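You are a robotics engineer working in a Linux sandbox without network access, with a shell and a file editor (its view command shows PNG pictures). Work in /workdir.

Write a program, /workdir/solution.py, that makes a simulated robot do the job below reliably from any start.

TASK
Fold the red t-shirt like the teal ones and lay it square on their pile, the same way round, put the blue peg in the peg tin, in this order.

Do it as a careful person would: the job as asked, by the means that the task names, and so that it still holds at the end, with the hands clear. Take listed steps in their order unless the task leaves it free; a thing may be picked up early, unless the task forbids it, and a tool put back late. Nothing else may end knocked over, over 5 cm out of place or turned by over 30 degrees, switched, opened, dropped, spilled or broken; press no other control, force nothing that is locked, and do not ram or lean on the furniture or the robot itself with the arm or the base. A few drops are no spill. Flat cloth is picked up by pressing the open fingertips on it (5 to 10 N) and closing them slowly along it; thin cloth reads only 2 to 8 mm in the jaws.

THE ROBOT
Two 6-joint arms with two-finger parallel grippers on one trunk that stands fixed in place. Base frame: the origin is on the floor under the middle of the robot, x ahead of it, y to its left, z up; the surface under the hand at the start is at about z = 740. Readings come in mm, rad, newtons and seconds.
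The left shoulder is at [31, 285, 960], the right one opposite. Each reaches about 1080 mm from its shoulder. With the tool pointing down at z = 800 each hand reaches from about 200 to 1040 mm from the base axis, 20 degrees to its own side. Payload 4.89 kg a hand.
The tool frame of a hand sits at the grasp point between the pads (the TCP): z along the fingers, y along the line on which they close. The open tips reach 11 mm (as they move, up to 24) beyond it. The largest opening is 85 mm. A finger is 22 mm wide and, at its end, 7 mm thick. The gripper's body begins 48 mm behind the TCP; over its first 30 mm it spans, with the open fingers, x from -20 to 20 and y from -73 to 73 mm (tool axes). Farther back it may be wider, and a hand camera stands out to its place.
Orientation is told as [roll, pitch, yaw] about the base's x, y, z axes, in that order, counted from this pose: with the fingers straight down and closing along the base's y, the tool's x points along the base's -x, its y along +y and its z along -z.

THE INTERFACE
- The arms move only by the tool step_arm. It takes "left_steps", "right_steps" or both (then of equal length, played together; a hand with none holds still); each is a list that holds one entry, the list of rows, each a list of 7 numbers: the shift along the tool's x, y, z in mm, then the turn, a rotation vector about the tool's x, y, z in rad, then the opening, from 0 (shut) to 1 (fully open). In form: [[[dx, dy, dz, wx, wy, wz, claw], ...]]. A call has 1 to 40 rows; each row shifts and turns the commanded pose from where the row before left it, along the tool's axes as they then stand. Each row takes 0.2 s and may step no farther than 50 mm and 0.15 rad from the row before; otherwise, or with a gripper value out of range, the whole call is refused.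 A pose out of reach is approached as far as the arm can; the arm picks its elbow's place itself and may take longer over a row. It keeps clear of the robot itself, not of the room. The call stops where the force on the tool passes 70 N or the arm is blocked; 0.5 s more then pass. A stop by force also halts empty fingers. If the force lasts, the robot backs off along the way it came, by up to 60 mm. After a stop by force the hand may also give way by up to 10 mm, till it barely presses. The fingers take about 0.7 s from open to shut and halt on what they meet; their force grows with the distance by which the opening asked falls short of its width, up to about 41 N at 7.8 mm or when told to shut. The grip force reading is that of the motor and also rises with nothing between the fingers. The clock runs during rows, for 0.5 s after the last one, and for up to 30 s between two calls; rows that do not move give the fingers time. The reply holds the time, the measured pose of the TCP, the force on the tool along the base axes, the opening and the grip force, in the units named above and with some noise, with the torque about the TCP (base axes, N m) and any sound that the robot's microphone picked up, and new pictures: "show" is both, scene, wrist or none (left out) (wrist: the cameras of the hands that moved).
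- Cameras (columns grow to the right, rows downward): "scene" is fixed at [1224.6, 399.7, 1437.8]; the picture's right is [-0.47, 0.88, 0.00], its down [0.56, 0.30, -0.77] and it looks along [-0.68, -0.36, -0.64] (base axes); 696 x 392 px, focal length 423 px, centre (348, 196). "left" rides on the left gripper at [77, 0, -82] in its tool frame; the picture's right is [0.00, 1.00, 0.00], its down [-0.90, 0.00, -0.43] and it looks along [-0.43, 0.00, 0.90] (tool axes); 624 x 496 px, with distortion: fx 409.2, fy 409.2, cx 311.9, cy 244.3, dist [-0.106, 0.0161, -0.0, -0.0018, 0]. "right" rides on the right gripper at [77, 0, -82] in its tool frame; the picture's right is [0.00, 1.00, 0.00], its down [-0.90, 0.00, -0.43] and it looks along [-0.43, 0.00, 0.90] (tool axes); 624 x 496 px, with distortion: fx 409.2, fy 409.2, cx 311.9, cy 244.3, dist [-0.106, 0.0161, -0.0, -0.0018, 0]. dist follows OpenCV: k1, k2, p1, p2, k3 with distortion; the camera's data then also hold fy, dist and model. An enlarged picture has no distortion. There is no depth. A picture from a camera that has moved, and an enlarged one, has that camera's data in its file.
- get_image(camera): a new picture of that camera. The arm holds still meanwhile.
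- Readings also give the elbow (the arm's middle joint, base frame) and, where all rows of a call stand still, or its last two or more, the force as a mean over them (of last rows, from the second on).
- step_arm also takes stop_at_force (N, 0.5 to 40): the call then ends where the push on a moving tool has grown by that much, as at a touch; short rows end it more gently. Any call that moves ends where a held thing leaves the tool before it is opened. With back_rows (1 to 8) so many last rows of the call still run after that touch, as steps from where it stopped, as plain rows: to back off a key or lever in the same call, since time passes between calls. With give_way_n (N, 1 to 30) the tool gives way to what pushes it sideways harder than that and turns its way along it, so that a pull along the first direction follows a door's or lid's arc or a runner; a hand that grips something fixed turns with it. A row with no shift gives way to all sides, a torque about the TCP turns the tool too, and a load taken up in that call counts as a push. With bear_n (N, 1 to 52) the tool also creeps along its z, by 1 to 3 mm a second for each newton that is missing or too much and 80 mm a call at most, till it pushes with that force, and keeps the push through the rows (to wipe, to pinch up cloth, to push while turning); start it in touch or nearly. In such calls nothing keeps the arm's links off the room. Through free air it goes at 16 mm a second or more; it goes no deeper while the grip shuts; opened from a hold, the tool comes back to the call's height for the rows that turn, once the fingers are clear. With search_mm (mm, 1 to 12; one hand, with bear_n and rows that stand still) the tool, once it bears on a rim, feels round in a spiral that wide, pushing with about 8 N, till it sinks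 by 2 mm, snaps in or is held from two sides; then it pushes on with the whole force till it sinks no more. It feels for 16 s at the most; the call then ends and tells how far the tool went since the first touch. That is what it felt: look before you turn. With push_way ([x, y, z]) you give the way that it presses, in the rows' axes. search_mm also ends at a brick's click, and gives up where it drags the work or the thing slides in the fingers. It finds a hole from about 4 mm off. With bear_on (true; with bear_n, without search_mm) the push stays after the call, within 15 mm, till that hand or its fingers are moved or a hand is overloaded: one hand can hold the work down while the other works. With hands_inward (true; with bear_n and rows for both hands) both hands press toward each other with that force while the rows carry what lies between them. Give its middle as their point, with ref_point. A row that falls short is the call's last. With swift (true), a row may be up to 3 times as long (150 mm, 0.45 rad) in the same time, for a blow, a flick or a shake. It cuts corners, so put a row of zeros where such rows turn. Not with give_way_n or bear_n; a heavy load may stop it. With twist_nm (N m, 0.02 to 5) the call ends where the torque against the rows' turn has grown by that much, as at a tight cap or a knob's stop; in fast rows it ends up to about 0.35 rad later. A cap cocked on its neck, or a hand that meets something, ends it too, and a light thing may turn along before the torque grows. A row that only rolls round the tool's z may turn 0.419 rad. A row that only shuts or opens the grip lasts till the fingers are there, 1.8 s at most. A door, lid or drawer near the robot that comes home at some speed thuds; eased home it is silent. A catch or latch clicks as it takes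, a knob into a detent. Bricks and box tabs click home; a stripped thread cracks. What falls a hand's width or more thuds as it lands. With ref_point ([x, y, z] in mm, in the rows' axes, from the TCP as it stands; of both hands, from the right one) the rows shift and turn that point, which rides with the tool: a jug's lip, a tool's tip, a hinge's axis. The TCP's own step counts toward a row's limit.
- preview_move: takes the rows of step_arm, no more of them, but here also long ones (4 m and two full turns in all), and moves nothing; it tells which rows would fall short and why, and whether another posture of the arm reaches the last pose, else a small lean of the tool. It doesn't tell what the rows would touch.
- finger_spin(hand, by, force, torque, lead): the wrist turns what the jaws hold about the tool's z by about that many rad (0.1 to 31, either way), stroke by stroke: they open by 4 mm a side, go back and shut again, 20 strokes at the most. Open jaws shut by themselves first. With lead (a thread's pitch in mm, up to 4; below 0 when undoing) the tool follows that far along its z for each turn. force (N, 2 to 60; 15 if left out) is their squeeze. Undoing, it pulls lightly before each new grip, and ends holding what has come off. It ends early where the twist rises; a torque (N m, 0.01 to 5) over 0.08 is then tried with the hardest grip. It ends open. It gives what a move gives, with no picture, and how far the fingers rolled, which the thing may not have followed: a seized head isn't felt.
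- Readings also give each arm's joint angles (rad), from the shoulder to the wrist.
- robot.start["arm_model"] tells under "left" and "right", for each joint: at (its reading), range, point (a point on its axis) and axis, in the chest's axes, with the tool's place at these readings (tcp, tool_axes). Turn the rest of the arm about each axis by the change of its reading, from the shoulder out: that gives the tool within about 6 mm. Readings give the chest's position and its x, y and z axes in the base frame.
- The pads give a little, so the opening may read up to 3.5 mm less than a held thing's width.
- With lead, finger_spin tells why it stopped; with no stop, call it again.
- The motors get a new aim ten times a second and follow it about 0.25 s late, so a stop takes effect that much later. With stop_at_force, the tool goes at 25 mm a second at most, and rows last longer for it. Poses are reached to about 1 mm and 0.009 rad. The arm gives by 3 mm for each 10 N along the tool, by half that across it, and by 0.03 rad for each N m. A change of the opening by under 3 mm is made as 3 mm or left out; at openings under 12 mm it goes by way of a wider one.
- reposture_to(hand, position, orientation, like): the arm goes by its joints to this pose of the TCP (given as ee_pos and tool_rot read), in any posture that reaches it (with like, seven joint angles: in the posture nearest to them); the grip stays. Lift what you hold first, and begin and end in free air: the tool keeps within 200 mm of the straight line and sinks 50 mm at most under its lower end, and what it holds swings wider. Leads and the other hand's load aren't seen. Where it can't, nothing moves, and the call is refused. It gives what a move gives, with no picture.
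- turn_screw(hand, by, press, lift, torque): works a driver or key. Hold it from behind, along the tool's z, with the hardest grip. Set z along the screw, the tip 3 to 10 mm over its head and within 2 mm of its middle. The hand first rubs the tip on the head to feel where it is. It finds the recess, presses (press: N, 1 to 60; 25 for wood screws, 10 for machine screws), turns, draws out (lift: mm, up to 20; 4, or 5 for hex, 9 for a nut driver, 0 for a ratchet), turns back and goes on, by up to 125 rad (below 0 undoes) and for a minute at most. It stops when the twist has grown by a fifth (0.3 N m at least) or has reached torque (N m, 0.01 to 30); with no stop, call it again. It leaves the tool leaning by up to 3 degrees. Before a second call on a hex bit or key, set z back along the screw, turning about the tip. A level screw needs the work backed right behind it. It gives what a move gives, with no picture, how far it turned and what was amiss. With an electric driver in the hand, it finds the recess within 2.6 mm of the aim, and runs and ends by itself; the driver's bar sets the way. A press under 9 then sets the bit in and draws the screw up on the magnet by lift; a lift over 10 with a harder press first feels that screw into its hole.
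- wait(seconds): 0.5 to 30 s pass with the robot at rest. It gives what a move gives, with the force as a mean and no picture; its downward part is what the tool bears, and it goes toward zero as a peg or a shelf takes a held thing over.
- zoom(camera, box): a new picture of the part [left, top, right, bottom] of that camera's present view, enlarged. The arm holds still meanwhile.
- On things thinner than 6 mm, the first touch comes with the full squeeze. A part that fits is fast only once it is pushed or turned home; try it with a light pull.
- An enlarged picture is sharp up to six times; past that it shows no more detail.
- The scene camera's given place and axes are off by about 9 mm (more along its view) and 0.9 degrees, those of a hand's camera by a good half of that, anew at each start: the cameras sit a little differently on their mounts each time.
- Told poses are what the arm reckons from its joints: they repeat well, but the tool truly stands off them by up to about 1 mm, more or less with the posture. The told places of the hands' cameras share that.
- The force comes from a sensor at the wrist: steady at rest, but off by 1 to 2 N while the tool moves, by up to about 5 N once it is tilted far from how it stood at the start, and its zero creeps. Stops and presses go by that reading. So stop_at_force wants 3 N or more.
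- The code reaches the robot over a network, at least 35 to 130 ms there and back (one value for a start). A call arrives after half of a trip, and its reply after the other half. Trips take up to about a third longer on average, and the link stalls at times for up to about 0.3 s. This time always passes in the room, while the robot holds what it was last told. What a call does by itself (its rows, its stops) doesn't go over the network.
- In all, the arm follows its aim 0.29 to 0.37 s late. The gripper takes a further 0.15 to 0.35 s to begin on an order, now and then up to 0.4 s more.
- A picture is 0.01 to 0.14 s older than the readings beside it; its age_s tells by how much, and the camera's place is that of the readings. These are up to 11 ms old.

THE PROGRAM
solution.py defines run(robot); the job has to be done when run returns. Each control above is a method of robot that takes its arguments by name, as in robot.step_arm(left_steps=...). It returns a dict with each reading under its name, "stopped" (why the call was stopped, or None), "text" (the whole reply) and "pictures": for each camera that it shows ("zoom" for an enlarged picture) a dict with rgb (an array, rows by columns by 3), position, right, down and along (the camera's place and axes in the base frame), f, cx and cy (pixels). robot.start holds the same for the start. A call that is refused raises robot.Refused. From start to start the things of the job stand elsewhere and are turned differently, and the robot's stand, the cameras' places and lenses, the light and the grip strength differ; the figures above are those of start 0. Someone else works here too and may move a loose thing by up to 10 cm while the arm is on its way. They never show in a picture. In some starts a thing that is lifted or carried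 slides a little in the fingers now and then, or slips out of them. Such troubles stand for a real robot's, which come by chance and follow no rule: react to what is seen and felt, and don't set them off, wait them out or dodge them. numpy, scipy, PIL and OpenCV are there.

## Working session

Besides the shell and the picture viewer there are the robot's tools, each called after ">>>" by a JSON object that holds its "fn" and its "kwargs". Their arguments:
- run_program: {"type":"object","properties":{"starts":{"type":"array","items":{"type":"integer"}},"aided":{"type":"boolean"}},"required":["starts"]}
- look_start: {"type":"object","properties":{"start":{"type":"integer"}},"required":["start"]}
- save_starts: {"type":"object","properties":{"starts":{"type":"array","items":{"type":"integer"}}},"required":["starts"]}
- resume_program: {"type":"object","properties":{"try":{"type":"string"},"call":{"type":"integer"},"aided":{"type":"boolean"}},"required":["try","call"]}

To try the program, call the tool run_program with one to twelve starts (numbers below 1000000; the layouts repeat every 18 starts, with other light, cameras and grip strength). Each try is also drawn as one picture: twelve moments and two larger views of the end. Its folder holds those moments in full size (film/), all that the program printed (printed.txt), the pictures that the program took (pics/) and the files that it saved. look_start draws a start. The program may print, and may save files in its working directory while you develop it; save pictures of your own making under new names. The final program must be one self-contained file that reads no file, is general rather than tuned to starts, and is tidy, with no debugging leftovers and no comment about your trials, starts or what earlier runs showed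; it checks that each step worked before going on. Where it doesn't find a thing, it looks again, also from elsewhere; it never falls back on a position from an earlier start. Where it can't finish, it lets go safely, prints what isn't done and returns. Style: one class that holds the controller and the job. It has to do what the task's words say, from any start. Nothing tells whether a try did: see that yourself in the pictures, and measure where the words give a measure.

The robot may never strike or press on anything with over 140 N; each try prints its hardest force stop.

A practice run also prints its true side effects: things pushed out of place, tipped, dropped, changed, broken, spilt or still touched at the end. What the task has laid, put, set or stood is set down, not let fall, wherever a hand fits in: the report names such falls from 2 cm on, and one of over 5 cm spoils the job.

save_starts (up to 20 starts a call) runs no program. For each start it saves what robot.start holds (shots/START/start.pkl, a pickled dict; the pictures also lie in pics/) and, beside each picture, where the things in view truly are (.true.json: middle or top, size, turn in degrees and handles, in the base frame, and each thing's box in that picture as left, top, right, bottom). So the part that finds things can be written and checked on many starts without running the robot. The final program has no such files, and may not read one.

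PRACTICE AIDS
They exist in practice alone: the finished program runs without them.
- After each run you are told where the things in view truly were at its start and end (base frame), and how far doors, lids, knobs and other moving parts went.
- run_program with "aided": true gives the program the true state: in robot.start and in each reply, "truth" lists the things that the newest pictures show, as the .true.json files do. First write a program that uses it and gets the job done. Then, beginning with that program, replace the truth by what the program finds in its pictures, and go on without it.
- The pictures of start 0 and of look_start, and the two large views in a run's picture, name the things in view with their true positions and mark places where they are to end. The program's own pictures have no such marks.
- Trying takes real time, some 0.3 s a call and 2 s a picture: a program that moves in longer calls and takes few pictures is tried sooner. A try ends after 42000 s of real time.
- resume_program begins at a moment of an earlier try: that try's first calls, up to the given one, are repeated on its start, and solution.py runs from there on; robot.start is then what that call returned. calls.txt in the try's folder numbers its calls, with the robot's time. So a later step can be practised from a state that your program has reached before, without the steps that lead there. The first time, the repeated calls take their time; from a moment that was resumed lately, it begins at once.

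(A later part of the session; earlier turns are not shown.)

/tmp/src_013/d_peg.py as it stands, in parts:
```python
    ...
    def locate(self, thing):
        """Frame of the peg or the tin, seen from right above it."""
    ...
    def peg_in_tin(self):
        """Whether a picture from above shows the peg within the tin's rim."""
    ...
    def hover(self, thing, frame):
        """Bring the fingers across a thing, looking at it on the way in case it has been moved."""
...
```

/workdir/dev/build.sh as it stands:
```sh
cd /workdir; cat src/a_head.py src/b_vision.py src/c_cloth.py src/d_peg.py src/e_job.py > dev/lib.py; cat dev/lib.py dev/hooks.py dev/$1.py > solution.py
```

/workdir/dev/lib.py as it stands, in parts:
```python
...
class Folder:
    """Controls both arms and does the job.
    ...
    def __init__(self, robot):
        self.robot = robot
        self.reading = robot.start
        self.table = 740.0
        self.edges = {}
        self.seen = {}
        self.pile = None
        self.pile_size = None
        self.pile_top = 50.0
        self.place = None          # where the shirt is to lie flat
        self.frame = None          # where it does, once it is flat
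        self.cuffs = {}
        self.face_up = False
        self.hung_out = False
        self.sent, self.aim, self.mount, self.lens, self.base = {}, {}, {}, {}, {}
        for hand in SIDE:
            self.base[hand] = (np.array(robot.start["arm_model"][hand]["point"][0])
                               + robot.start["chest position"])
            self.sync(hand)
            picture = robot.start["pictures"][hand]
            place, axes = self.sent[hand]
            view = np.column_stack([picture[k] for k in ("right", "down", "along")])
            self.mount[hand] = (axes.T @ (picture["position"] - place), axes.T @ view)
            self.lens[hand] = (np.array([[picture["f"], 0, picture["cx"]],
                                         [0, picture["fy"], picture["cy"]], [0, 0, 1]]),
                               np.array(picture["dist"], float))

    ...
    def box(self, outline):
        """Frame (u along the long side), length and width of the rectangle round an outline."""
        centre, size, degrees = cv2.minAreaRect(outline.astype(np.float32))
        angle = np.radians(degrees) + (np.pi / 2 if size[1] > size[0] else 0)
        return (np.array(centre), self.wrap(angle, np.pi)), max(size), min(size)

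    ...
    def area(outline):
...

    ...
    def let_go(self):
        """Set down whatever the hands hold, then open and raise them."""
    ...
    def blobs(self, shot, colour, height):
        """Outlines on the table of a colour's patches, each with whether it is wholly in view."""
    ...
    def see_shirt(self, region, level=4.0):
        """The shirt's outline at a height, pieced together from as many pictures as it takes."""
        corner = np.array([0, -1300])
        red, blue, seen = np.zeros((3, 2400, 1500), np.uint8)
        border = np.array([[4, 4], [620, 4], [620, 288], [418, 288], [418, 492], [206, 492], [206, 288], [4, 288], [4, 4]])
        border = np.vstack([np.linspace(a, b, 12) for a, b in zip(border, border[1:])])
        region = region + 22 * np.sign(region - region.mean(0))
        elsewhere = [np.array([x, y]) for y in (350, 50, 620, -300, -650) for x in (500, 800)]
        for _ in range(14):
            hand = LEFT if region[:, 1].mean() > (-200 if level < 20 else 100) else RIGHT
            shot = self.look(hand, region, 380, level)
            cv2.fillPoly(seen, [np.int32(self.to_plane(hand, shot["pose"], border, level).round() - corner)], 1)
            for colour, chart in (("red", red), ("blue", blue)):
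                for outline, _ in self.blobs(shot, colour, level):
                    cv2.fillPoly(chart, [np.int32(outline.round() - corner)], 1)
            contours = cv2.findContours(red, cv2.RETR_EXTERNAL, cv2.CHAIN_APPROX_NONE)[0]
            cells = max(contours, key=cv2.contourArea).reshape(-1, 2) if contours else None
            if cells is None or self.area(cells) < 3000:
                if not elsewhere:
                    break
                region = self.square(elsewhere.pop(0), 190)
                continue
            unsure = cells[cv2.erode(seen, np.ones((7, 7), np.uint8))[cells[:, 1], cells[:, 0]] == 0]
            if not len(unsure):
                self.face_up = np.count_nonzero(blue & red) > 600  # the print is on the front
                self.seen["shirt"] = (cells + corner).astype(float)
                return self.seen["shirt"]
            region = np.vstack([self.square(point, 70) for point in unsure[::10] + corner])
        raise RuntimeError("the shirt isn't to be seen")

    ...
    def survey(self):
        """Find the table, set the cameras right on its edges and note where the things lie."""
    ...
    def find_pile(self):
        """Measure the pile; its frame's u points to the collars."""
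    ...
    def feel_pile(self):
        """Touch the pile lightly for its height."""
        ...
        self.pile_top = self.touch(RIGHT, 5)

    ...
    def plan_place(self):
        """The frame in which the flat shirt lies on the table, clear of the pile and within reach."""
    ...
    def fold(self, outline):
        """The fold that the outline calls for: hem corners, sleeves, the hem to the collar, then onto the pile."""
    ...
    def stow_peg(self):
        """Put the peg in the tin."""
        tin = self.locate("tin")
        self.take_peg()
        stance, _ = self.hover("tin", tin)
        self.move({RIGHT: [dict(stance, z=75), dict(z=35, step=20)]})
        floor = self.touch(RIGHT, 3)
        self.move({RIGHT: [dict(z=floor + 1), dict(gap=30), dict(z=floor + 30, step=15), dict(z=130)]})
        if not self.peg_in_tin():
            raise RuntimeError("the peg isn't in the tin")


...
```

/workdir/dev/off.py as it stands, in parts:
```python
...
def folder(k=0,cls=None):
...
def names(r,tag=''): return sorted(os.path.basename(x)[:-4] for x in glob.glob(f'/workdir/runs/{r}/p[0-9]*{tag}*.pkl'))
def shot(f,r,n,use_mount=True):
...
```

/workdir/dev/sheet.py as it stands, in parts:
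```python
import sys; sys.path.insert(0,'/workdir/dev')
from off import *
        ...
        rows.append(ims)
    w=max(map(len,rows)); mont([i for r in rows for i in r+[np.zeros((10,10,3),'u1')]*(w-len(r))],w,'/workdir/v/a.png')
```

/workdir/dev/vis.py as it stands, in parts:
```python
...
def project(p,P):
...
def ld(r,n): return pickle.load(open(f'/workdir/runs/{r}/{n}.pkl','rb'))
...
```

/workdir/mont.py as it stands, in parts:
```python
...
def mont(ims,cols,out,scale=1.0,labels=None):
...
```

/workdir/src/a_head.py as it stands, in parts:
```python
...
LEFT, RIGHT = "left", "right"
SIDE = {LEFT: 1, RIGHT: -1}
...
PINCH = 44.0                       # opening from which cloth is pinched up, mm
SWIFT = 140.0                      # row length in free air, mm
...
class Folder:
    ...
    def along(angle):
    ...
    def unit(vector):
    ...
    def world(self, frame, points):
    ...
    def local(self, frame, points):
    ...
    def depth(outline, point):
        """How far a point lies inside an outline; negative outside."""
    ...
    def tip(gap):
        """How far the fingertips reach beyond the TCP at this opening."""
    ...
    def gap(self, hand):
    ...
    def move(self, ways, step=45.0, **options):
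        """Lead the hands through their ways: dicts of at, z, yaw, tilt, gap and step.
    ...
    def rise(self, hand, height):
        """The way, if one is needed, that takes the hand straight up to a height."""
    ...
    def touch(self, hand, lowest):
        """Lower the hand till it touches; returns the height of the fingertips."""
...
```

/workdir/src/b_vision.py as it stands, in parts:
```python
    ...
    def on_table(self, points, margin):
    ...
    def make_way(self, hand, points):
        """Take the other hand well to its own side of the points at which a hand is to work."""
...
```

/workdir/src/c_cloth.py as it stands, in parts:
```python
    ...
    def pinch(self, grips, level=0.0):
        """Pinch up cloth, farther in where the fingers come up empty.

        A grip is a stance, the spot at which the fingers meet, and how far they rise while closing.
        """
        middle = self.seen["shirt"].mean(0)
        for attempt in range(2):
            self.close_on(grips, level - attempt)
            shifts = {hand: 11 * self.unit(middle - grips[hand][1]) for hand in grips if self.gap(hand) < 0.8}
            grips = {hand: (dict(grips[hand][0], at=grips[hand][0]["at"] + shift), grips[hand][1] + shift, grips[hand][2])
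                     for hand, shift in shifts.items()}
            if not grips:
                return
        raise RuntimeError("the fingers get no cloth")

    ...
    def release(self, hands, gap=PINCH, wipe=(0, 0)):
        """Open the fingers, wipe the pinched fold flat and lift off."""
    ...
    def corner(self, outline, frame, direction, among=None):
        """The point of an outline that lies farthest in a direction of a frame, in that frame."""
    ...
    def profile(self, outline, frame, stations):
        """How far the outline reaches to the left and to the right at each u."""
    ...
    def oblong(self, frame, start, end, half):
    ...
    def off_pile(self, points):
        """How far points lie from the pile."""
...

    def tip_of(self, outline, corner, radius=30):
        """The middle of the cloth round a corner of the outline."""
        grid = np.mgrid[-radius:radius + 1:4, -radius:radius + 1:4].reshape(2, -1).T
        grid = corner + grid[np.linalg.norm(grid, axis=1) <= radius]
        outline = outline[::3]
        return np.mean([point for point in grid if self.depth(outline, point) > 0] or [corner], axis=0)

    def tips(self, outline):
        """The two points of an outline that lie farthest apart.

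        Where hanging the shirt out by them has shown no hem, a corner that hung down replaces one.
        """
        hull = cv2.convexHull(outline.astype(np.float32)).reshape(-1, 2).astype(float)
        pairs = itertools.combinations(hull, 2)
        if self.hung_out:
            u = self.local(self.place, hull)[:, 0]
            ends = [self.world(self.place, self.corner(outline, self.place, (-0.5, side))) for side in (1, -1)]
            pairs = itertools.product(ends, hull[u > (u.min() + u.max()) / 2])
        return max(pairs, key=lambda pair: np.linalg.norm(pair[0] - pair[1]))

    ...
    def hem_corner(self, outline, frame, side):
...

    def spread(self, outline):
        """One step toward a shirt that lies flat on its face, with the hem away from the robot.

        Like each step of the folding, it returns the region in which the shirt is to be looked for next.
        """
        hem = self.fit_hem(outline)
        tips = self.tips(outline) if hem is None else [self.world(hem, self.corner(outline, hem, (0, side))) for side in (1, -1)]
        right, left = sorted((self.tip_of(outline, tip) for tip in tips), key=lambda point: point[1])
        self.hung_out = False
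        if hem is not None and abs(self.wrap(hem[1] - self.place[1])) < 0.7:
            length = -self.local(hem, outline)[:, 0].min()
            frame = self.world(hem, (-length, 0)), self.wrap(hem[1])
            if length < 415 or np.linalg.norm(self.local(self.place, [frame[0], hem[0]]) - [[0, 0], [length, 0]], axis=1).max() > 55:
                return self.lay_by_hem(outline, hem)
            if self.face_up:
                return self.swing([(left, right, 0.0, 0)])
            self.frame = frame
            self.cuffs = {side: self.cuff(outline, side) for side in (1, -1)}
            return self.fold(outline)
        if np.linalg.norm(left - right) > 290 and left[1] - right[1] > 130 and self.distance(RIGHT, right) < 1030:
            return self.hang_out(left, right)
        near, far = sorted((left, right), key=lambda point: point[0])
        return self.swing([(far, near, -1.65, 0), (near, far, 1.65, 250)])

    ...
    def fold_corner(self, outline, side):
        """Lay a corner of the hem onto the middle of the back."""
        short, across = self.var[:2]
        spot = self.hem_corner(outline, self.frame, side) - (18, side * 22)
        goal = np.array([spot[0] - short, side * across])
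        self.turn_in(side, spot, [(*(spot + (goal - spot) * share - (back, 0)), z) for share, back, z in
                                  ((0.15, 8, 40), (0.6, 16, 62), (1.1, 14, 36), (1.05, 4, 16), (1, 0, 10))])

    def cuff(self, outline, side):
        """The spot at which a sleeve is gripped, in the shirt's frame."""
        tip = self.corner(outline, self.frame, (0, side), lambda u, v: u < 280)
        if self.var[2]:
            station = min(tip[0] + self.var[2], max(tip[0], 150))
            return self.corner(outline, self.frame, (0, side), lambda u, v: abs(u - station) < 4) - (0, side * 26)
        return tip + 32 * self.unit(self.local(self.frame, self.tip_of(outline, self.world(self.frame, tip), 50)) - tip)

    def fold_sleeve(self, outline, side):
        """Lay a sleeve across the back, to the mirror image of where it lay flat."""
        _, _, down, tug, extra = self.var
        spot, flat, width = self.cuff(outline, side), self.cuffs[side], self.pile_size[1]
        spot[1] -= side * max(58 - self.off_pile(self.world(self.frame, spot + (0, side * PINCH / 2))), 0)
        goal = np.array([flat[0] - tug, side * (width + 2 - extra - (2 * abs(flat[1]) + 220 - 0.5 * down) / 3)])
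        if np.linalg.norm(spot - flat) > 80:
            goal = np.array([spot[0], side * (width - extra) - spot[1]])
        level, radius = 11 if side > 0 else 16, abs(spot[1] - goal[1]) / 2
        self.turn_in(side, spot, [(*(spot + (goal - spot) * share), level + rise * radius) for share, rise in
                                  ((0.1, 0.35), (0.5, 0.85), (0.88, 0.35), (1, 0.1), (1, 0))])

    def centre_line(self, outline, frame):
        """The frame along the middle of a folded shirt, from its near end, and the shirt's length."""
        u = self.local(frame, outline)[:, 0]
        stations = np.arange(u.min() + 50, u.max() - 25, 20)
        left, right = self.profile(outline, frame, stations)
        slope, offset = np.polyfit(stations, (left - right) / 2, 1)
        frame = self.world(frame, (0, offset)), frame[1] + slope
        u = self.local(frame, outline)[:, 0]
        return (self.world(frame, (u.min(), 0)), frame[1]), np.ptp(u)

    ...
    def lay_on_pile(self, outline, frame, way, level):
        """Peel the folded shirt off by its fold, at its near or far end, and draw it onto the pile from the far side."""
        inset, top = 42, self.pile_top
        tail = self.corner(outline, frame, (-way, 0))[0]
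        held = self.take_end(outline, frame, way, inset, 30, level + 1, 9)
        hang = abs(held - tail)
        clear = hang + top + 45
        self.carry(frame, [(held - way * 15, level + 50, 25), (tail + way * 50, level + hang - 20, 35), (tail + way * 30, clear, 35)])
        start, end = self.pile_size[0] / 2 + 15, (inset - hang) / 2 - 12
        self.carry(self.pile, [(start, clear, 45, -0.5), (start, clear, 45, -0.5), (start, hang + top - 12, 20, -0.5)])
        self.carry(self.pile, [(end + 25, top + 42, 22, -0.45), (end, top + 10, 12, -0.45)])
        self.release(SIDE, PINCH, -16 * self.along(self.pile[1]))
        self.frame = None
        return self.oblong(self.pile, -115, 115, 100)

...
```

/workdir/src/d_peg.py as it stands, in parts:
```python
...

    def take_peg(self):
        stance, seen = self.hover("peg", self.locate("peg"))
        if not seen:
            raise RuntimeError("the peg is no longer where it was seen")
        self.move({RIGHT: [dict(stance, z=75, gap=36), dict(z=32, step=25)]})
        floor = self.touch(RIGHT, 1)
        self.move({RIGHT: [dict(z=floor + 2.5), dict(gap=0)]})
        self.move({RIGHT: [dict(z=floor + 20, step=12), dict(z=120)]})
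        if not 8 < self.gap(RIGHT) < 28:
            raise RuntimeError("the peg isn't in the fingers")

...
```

View /workdir/v/b.png

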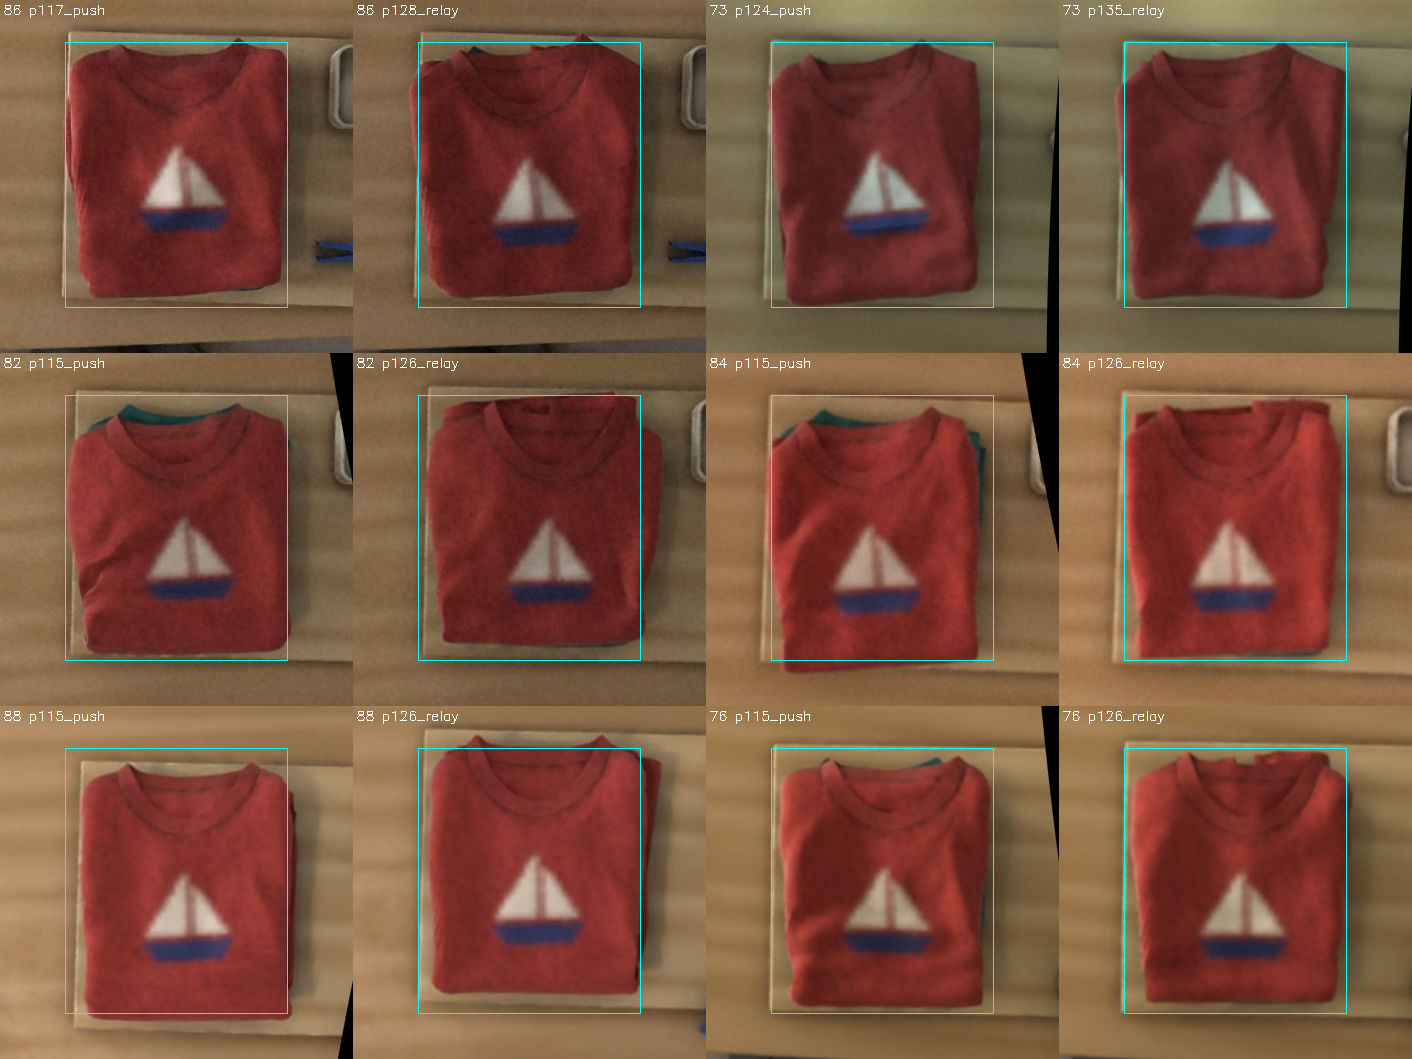

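View /workdir/runs/015_start88/film.png

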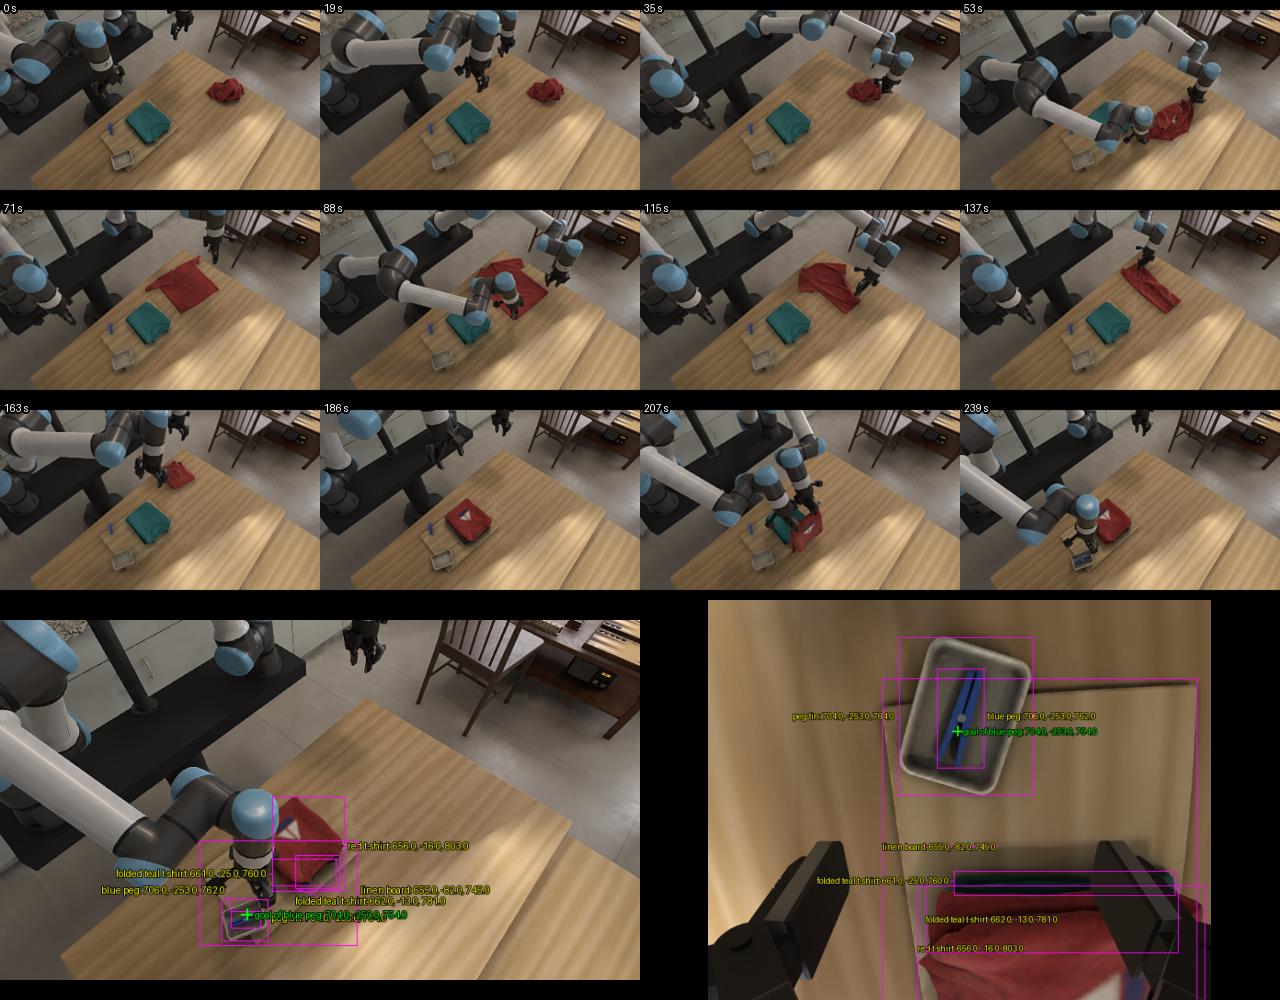

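```bash
cd /workdir && for k in 72 74 76 77 78 86 81 73 82 85 84 88; do echo -n "$k: "; grep "pic scene" runs/015_start$k/log.txt | awk '{printf "%s ", $NF-792}'; grep "pic.*fold-in-half" runs/015_start$k/log.txt | head -1 | awk '{printf " half %s", $NF-740}'; echo; done; python3 - <<'E'
import sys; sys.path.insert(0,'/workdir/dev')
from sheet import *
ims=[]
for k in (82,85,78,84,76,88):
    r=f'015_start{k}'
    sc=[n for n in names(r) if 'dist' not in ld(r,n)[0]]
    for n in (sc[0],sc[2]):
        p,tr=ld(r,n)[:2]; t=[x for x in tr if 'red' in x['name']][0]
        c=project(p,t['centre'])[0]; w=int(300*423/np.linalg.norm(np.array(t['centre'])-p['position'])*1.15)
        im=cv2.resize(cv2.getRectSubPix(p['rgb'][:,:,::-1].copy(),(w,w),tuple(map(float,c))),(320,320),interpolation=cv2.INTER_CUBIC); cv2.putText(im,f'{k} {n}',(3,14),0,0.45,(255,255,255),1); ims.append(im)
mont(ims,4,'/workdir/v/a.png'); print(t)
E
```

```text
72: 41 42 37  half 43
74: 42 42 38  half 46
76: 34 35 34  half 36
77: 33 34 32  half 39
78: 33 33 36  half 39
86: 33 33 36  half 45
81: 33 33 33  half 39
73: 37 37 38  half 43
82: 36 36 32  half 41
85: 39 40 39  half 48
84: 39 39 35  half 42
88: 34 34 31  half 37
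{'name': 'red t-shirt', 'centre': [656.0, -16.0, 803.0], 'corners': [[768.0, 60.0, 795.0], [572.0, 82.0, 817.0], [550.0, -90.0, 811.0], [745.0, -127.0, 791.0]], 'top_z': 823.0, 'own_corners': [[763.0, 1.0, 801.0], [759.0, -76.0, 800.0], [711.0, -14.0, 797.0], [681.0, -67.0, 808.0]], 'lies_open': 0.27, 'neck': [763.0, -22.0, 801.0]}
```

View /workdir/v/a.png

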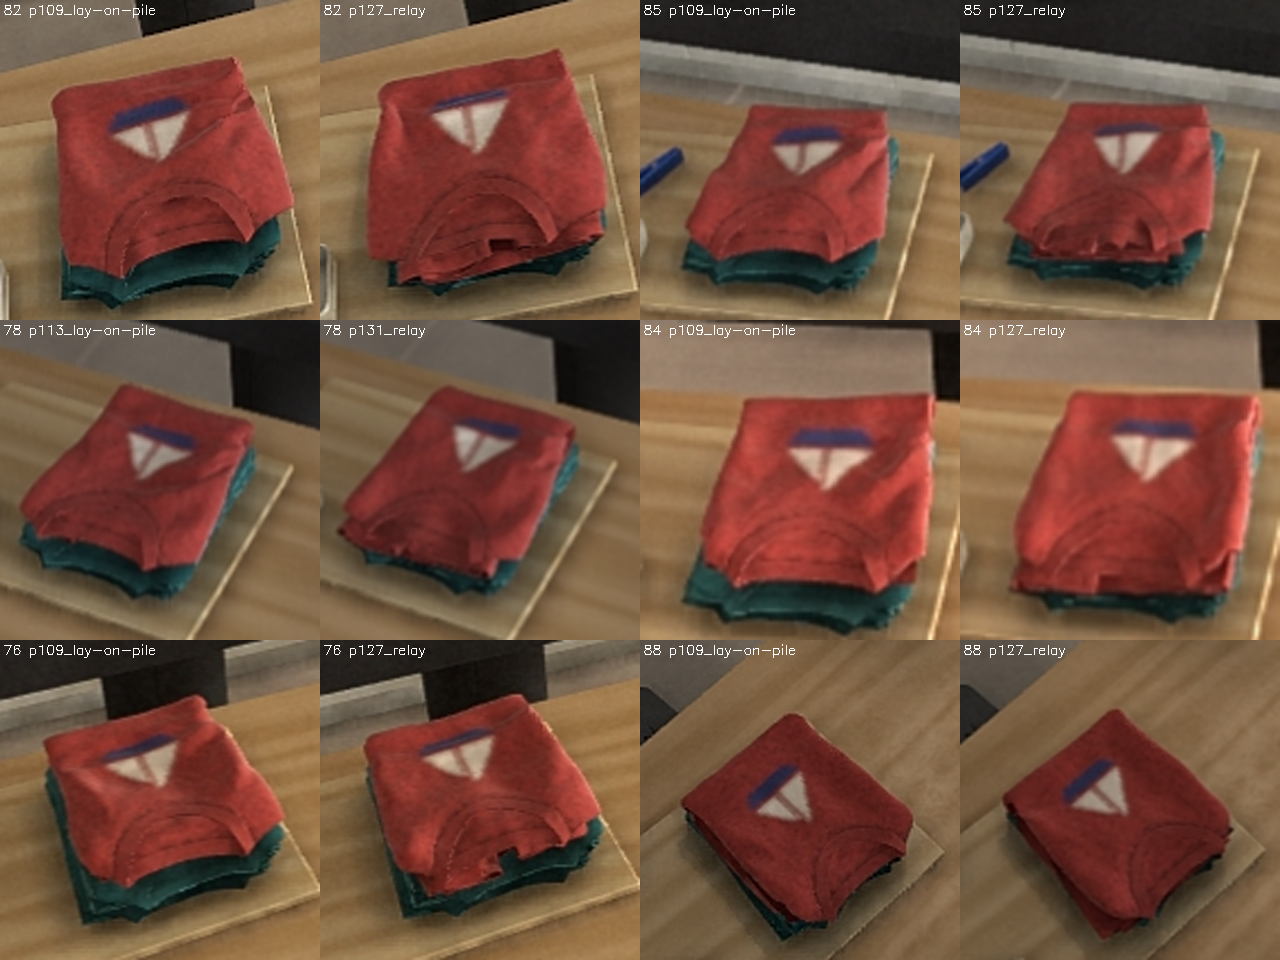

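```bash
cd /workdir && for k in 72 74 76 77 78 86 81 73 82 85 84 88; do grep STEP runs/015_start$k/log.txt | awk '{printf "%s ", substr($2,1,6)}'; echo; done | sort | uniq -c; grep -h "short\|stopped\|Trying" runs/015_start*/log.txt | cut -c1-50,150-330 | sed 's/^#[0-9]* t=[0-9.]* real [0-9]*//' | awk '{print substr($0,length($0)-110)}' | sort | uniq -c | sort -rn | head; python3 - <<'E'
s=open('src/c_cloth.py').read()
def rep(a,b):
    global s
    assert s.count(a)==1,a
    s=s.replace(a,b)
rep('''        middle = self.seen["shirt"].mean(0)
        for attempt in range(2):
''','''        if level < 5 and min(self.off_pile(grip[0]["at"]) for grip in grips.values()) < 30:
            raise RuntimeError("the cloth lies too near the pile")
        middle = self.seen["shirt"].mean(0)
        for attempt in range(2):
''')
rep('''        hull = cv2.convexHull(outline.astype(np.float32)).reshape(-1, 2).astype(float)
''','''        outline = outline[self.on_table(outline, 5)]
        hull = cv2.convexHull(outline.astype(np.float32)).reshape(-1, 2).astype(float)
''')
rep('''    def spread(self, outline):
''','''    def take_off_pile(self, outline):
        """Bring a shirt that lies in disorder on or against the pile back to the free part of the table."""
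        spot = self.pile[0]
        if self.depth(outline, spot) < 20:
            spot = self.tip_of(outline, outline[np.linalg.norm(outline - spot, axis=1).argmin()], 60)
        stance = self.stance(RIGHT, spot, self.pile[1])
        self.make_way(RIGHT, self.world(self.place, [[0, 0], [300, 0]]))
        self.move({RIGHT: self.rise(RIGHT, 200) + [dict(stance, z=200, gap=PINCH), dict(z=self.pile_top + 70)]}, SWIFT)
        self.pinch({RIGHT: (stance, spot, 0)}, max(self.touch(RIGHT, 5) - 2, 5))
        path = [dict(at=self.world(self.place, (u, 0)), z=z) for u, z in ((320, 480), (320, 380), (100, 15))]
        self.move({RIGHT: [dict(z=480, tilt=(0, 0))] + path})
        self.release([RIGHT], 60)
        self.hung_out = False
        return self.oblong(self.place, 50, 450, 150)

    def spread(self, outline):
''')
rep('''        if np.linalg.norm(left - right) > 290''','''        if min(self.off_pile(left), self.off_pile(right)) < 35:
            return self.take_off_pile(outline)
        if np.linalg.norm(left - right) > 290''')
rep('''        short, across = self.var[:2]
        spot = self.hem_corner(outline, self.frame, side) - (18, side * 22)
        goal = np.array([spot[0] - short, side * across])
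''','''        spot = self.hem_corner(outline, self.frame, side) - (18, side * 22)
        goal = np.array([spot[0] + 8, side * (self.pile_size[1] - 159)])
''')
rep('''        """Lay a corner of the hem onto the middle of the back."""''','''        """Lay a corner of the hem onto the back, a little too far, as it opens again when the shirt is lifted."""''')
rep('''        if self.var[2]:
            station = min(tip[0] + self.var[2], max(tip[0], 150))
            return self.corner(outline, self.frame, (0, side), lambda u, v: abs(u - station) < 4) - (0, side * 26)
        return tip + 32 * self.unit(self.local(self.frame, self.tip_of(outline, self.world(self.frame, tip), 50)) - tip)
''','''        station = np.clip(150, tip[0], tip[0] + 40)
        return self.corner(outline, self.frame, (0, side), lambda u, v: abs(u - station) < 4) - (0, side * 26)
''')
rep('''        """Lay a sleeve across the back, to the mirror image of where it lay flat."""
        _, _, down, tug, extra = self.var
''','''        """Lay a sleeve across the back, a little past the mirror image of where it lay flat."""
''')
rep('''        goal = np.array([flat[0] - tug, side * (width + 2 - extra - (2 * abs(flat[1]) + 220 - 0.5 * down) / 3)])
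''','''        goal = np.array([flat[0] - 20, side * (width - 22 - (2 * abs(flat[1]) + 200) / 3)])
''')
rep('''side * (width - extra) - spot[1]])''','''side * (width - 22) - spot[1]])''')
rep('''np.arange(u.min() + 50, u.max() - 25, 20)''','''np.arange(u.min() + 45, u.max() - 35, 15)''')
rep('''(inset - hang) / 2 - 12''','''(inset - hang) / 2 - 10''')
rep('''    def tip_of(self, outline, corner, radius=30):''','''    def tip_of(self, outline, corner, radius):''')
rep('''self.tip_of(outline, tip) for tip''','''self.tip_of(outline, tip, 30) for tip''')
s+='''
    def tuck_in(self, frame, station, half):
        """Push both sides in to a half width at one u, with the fingertips just over the pile."""
        start, end, back = ({hand: self.world(frame, (station, side * (half + 11 + margin))) for hand, side in SIDE.items()}
                            for margin in (55, 0, 25))
        z = self.pile_top + 1.5
        self.move({hand: [dict(z=max(self.aim[hand][2], 180)),
                          dict(self.stance(hand, start[hand], frame[1], frame[1] - side * np.pi / 2), z=180, gap=20),
                          dict(z=z + 30, step=60), dict(z=z, step=15)] for hand, side in SIDE.items()}, SWIFT)
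        self.move({hand: [dict(at=end[hand])] for hand in SIDE}, 8)
        self.move({hand: [dict(at=back[hand], step=12), dict(z=170)] for hand in SIDE})
        return self.seen["shirt"]

    def square_up(self, outline):
        """Measure the shirt on the pile and set right what is amiss; returns None once it lies well.

        After three corrections only what would spoil the job is still set right.
        """
        frame, length = self.centre_line(outline, self.pile)
        stations = np.arange(25, length - 15, 10)
        reach = self.profile(outline, frame, stations)
        half, width = np.median(reach), reach.max(axis=1).sum()
        if abs([length, half + width / 2] - self.pile_size).max() > 32:
            return self.take_off_pile(outline)
        slack = 0 if self.corrections < 3 else 8
        self.corrections += 1
        ends = self.local(self.pile, self.world(frame, [[0, 0], [length, 0]]))
        if abs(ends[:, 0].mean()) > 14 + slack or abs(ends[:, 1]).max() > 17 + slack:
            return self.lay_on_pile(outline, frame, -1, self.pile_top)
        if reach.max() - half > 13 + slack or width - self.pile_size[1] > 18 + slack:
            return self.tuck_in(frame, np.clip(stations[reach.max(axis=0).argmax()], 35, length - 40), min(half, width / 2 - 6) - 5)
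        return None
'''
open('src/c_cloth.py','w').write(s)
a=open('src/a_head.py').read()
a=a.replace('''        self.hung_out = False
''','''        self.hung_out = False
        self.corrections = 0
''')
open('src/a_head.py','w').write(a)

s=open('src/d_peg.py').read()
i=s.index('    def take_peg(self):')
s=s[:i]+'''    def check_peg(self):
        if not 5 < self.gap(RIGHT) < 28:
            raise RuntimeError("the peg isn't in the fingers")

    def take_peg(self, shift):
        """Grip the peg across its length, a shift from its middle, and lift it."""
        stance, seen = self.hover("peg", self.locate("peg"))
        if not seen:
            raise RuntimeError("the peg is no longer where it was seen")
        stance["at"] = stance["at"] + shift * self.along(stance["yaw"])
        self.move({RIGHT: [dict(stance, z=75, gap=36), dict(z=40, step=25)]})
        floor = self.touch(RIGHT, 1)
        if floor > 20:
            raise RuntimeError("a finger doesn't get down beside the peg")
        self.move({RIGHT: [dict(z=floor + 2.5), dict(gap=0)]})
        self.move({RIGHT: [dict(z=floor + 20, step=12), dict(z=120)]})
        self.check_peg()

    def stow_peg(self, shift):
        """Set the peg down in the tin and see that it lies there."""
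        tin = self.locate("tin")
        self.take_peg(shift)
        stance, seen = self.hover("tin", tin)
        if not seen:
            stance, _ = self.hover("tin", self.locate("tin"))
        stance["at"] = stance["at"] + shift * self.along(stance["yaw"])
        self.move({RIGHT: [dict(stance, z=75), dict(z=45, step=20)]})
        floor = self.touch(RIGHT, 3)
        self.check_peg()
        self.move({RIGHT: [dict(z=floor + 1), dict(gap=30), dict(z=floor + 30, step=15), dict(z=130)]})
        if not self.peg_in_tin():
            raise RuntimeError("the peg isn't in the tin")
'''
open('src/d_peg.py','w').write(s)
E
sed -n 1,40p src/d_peg.py >/dev/null; grep -n "gap\|OPEN" src/b_vision.py
```

```text
     12 swing hang_o lay_by fold_c fold_c fold_s fold_s fold_i lay_on lay_on stow_p 
     11 ol changed by as much as was asked; the commanded pose now lies on the row's line, as far along as the tool got
      1 n=9 l [483, 300, 762] F [-0.3, ked; the commanded pose now lies on the row's line, as far along as the tool got
      1 n=9 l [436, 448, 762] F [-0.2, ked; the commanded pose now lies on the row's line, as far along as the tool got
      1 n=9 l [435, 356, 763] F [-0.3, ked; the commanded pose now lies on the row's line, as far along as the tool got
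      1 n=8 r [705, -254, 781] F [0s asked; the commanded pose now lies on the row's line, as far along as the tool got
      1 n=8 r [570, -404, 780] F [0s asked; the commanded pose now lies on the row's line, as far along as the tool got
      1 n=8 r [555, -367, 780] F [0s asked; the commanded pose now lies on the row's line, as far along as the tool got
      1 n=8 r [534, -312, 779] F [0s asked; the commanded pose now lies on the row's line, as far along as the tool got
      1 n=8 r [482, -414, 773] F [0s asked; the commanded pose now lies on the row's line, as far along as the tool got
      1 n=8 r [431, -200, 773] F [0s asked; the commanded pose now lies on the row's line, as far along as the tool got
45:        mask = cv2.morphologyEx(shot[colour].astype(np.uint8), cv2.MORPH_OPEN, np.ones((3, 3), np.uint8))
47:            mask = cv2.morphologyEx(mask, cv2.MORPH_OPEN, cv2.getStructuringElement(cv2.MORPH_ELLIPSE, (11, 11)))
72:        aim = np.array([0, 0, 0, yaw, *tilt, OPEN])
79:        return dict(at=aim[:2], z=aim[2], yaw=aim[3], tilt=aim[4:6], gap=aim[6])
190:        mask = cv2.morphologyEx((shot["wood"] | shot["red"]).astype(np.uint8), cv2.MORPH_OPEN, np.ones((5, 5), np.uint8))
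258:        self.move({LEFT: [dict(at=spot, z=150, yaw=0, tilt=(0, 0), gap=PINCH), dict(z=15, step=60)]}, SWIFT)
283:        self.move({RIGHT: [dict(at=self.pile[0], z=150, tilt=(0, 0), gap=PINCH), dict(z=self.pile_top + 30, step=60)]}, SWIFT)
```

```bash
cd /workdir && python3 - <<'E'
s=open('src/d_peg.py').read()
s=s.replace('''        stance, seen = self.hover("tin", tin)
        if not seen:
            stance, _ = self.hover("tin", self.locate("tin"))
''','''        stance, _ = self.hover("tin", tin)
''')
open('src/d_peg.py','w').write(s)
s=open('src/b_vision.py').read()
s=s.replace('''np.count_nonzero(blue & red) > 600''','''np.count_nonzero(blue & cv2.fillPoly(red, [cells], 1)) > 400''')
open('src/b_vision.py','w').write(s)
E
cat > src/e_job.py <<'E'

    # --------------------------------------------------------------------- job

    def on_pile(self, outline):
        return self.off_pile(self.box(outline)[0][0]) == 0

    def next_step(self, region):
        """Look at the shirt and take the step that its shape calls for; returns where it is to be looked for next."""
        raised = self.on_pile(region)
        outline = self.see_shirt(region, self.pile_top + 20 if raised else 4)
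        if self.on_pile(outline) != raised:
            return outline
        if raised:
            return self.square_up(outline)
        return self.spread(outline) if self.frame is None else self.fold(outline)

    def fold_shirt(self):
        """Spread the shirt, fold it and lay it on the pile; each look checks the step before it."""
        self.survey()
        self.find_pile()
        self.feel_pile()
        self.find_pile()
        self.place = self.plan_place()
        region, setbacks = self.seen["shirt"], 0
        for _ in range(28):
            try:
                region = self.next_step(region)
            except RuntimeError as trouble:
                setbacks += 1
                if setbacks > 6:
                    raise
                print(f"Looking at the shirt again: {trouble}.")
                self.let_go()
                region = self.seen["shirt"]
            if region is None:
                return
        raise RuntimeError("it doesn't come into shape")

    def put_peg_away(self):
        """Put the peg in the tin, with another grip where one doesn't do."""
        for shift in (0, 0, 0, 18, -18):
            try:
                return self.stow_peg(shift)
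            except RuntimeError as trouble:
                print(f"Looking for the peg again: {trouble}.")
                self.let_go()
        if not self.peg_in_tin():
            raise RuntimeError("the peg doesn't get into the tin")

    def run(self):
        """Do the parts of the job in their order and end with the hands clear, also where one can't be done."""
        parts = [("folding the red t-shirt onto the pile", self.fold_shirt),
                 ("putting the blue peg in the tin", self.put_peg_away)]
        try:
            while parts:
                parts[0][1]()
                parts.pop(0)
        except Exception as trouble:
            print(f"Not done: {' and '.join(name for name, _ in parts)} ({trouble}).")
        self.let_go()
E
cat > src/f_run.py <<'E'


def run(robot):
    Folder(robot).run()
E
cat > dev/final.sh <<'E'
cd /workdir; cat src/a_head.py src/b_vision.py src/c_cloth.py src/d_peg.py src/e_job.py > dev/lib.py; cat dev/lib.py src/f_run.py > solution.py
E
sh dev/final.sh; cat > /tmp/q.py <<'E'
import sys; sys.path.insert(0,'/workdir/dev')
from off import *
f=folder()
for r in sorted(os.path.basename(x) for x in glob.glob('/workdir/runs/01[35]_start*')):
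    ns=names(r); out=[]
    for i,n in enumerate(ns):
        if 'dist' in ld(r,n)[0] or 'lift' in n or 'fail' in n: continue
        m=ns[i-1]; sh=shot(f,r,m); st=pickle.load(open(f'/workdir/runs/{r}/s{m[1:4]}.pkl','rb'))
        for k in('pile','pile_size','pile_top','place','edges'): setattr(f,k,st[k])
        o=f.blobs(sh,'red',f.pile_top+20)[0][0]
        blue=sum(f.area(b) for b,_ in f.blobs(sh,'blue',f.pile_top+20) if f.depth(o,b.mean(0))>0)
        log=[]
        for name in('take_off_pile','lay_on_pile','tuck_in'): setattr(f,name,lambda *a,name=name:name[:4]+(' %d %d'%a[1:] if name=='tuck_in' else ''))
        f.corrections=0; out.append(f'{blue:.0f} {f.square_up(o)}')
    print(r,' | '.join(out))
E
python3 /tmp/q.py; ls runs/015_start88/pics | head -8; ls runs/015_start88/pics | wc -l; head -c 600 runs/015_start88/calls.txt
```

```text
013_start55 802 None
013_start56 657 None
013_start57 805 None
013_start59 721 tuck 183 100
013_start60 
013_start61 663 None
013_start62 755 tuck 35 92
013_start65 652 tuck 175 94
013_start67 698 None
013_start69 775 None
013_start70 483 tuck 35 96
013_start71 620 tuck 165 91
015_start72 638 None | 720 None | 676 None
015_start73 676 None | 683 None | 742 None
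015_start74 664 None | 700 None | 669 None
015_start76 591 None | 627 None | 578 None
015_start77 664 None | 700 None | 597 None
015_start78 647 None | 680 None | 654 None
015_start81 675 None | 648 None | 655 None
015_start82 560 None | 623 None | 519 None
015_start84 668 None | 709 None | 652 None
015_start85 668 None | 696 None | 696 None
015_start86 671 tuck 180 88 | 683 None | 655 None
015_start88 696 None | 726 None | 706 None
000_left.json
000_left.png
000_right.json
000_right.png
000_scene.json
000_scene.png
002_left.json
002_left.png
76
1 2.3 s step_arm
2 2.4 s get_image
3 2.5 s get_image
4 4.6 s step_arm
5 4.7 s get_image
6 4.7 s get_image
7 7.6 s step_arm
8 7.7 s get_image
9 7.7 s get_image
10 9.6 s step_arm
11 9.7 s get_image
12 9.8 s get_image
13 11.5 s step_arm
14 11.5 s get_image
15 11.6 s get_image
16 13.5 s step_arm
17 15.2 s step_arm
18 16.1 s step_arm
19 18.7 s step_arm
20 18.7 s get_image
21 21.2 s step_arm
22 23.8 s step_arm
23 25.8 s step_arm
24 25.9 s get_image
25 27.6 s step_arm
26 27.7 s get_image
27 29.5 s step_arm
28 31.9 s step_arm
29 33.2 s step_arm
30 34.8 s step_arm
31 40.2 s step_arm
32 41.9 s step_arm
```

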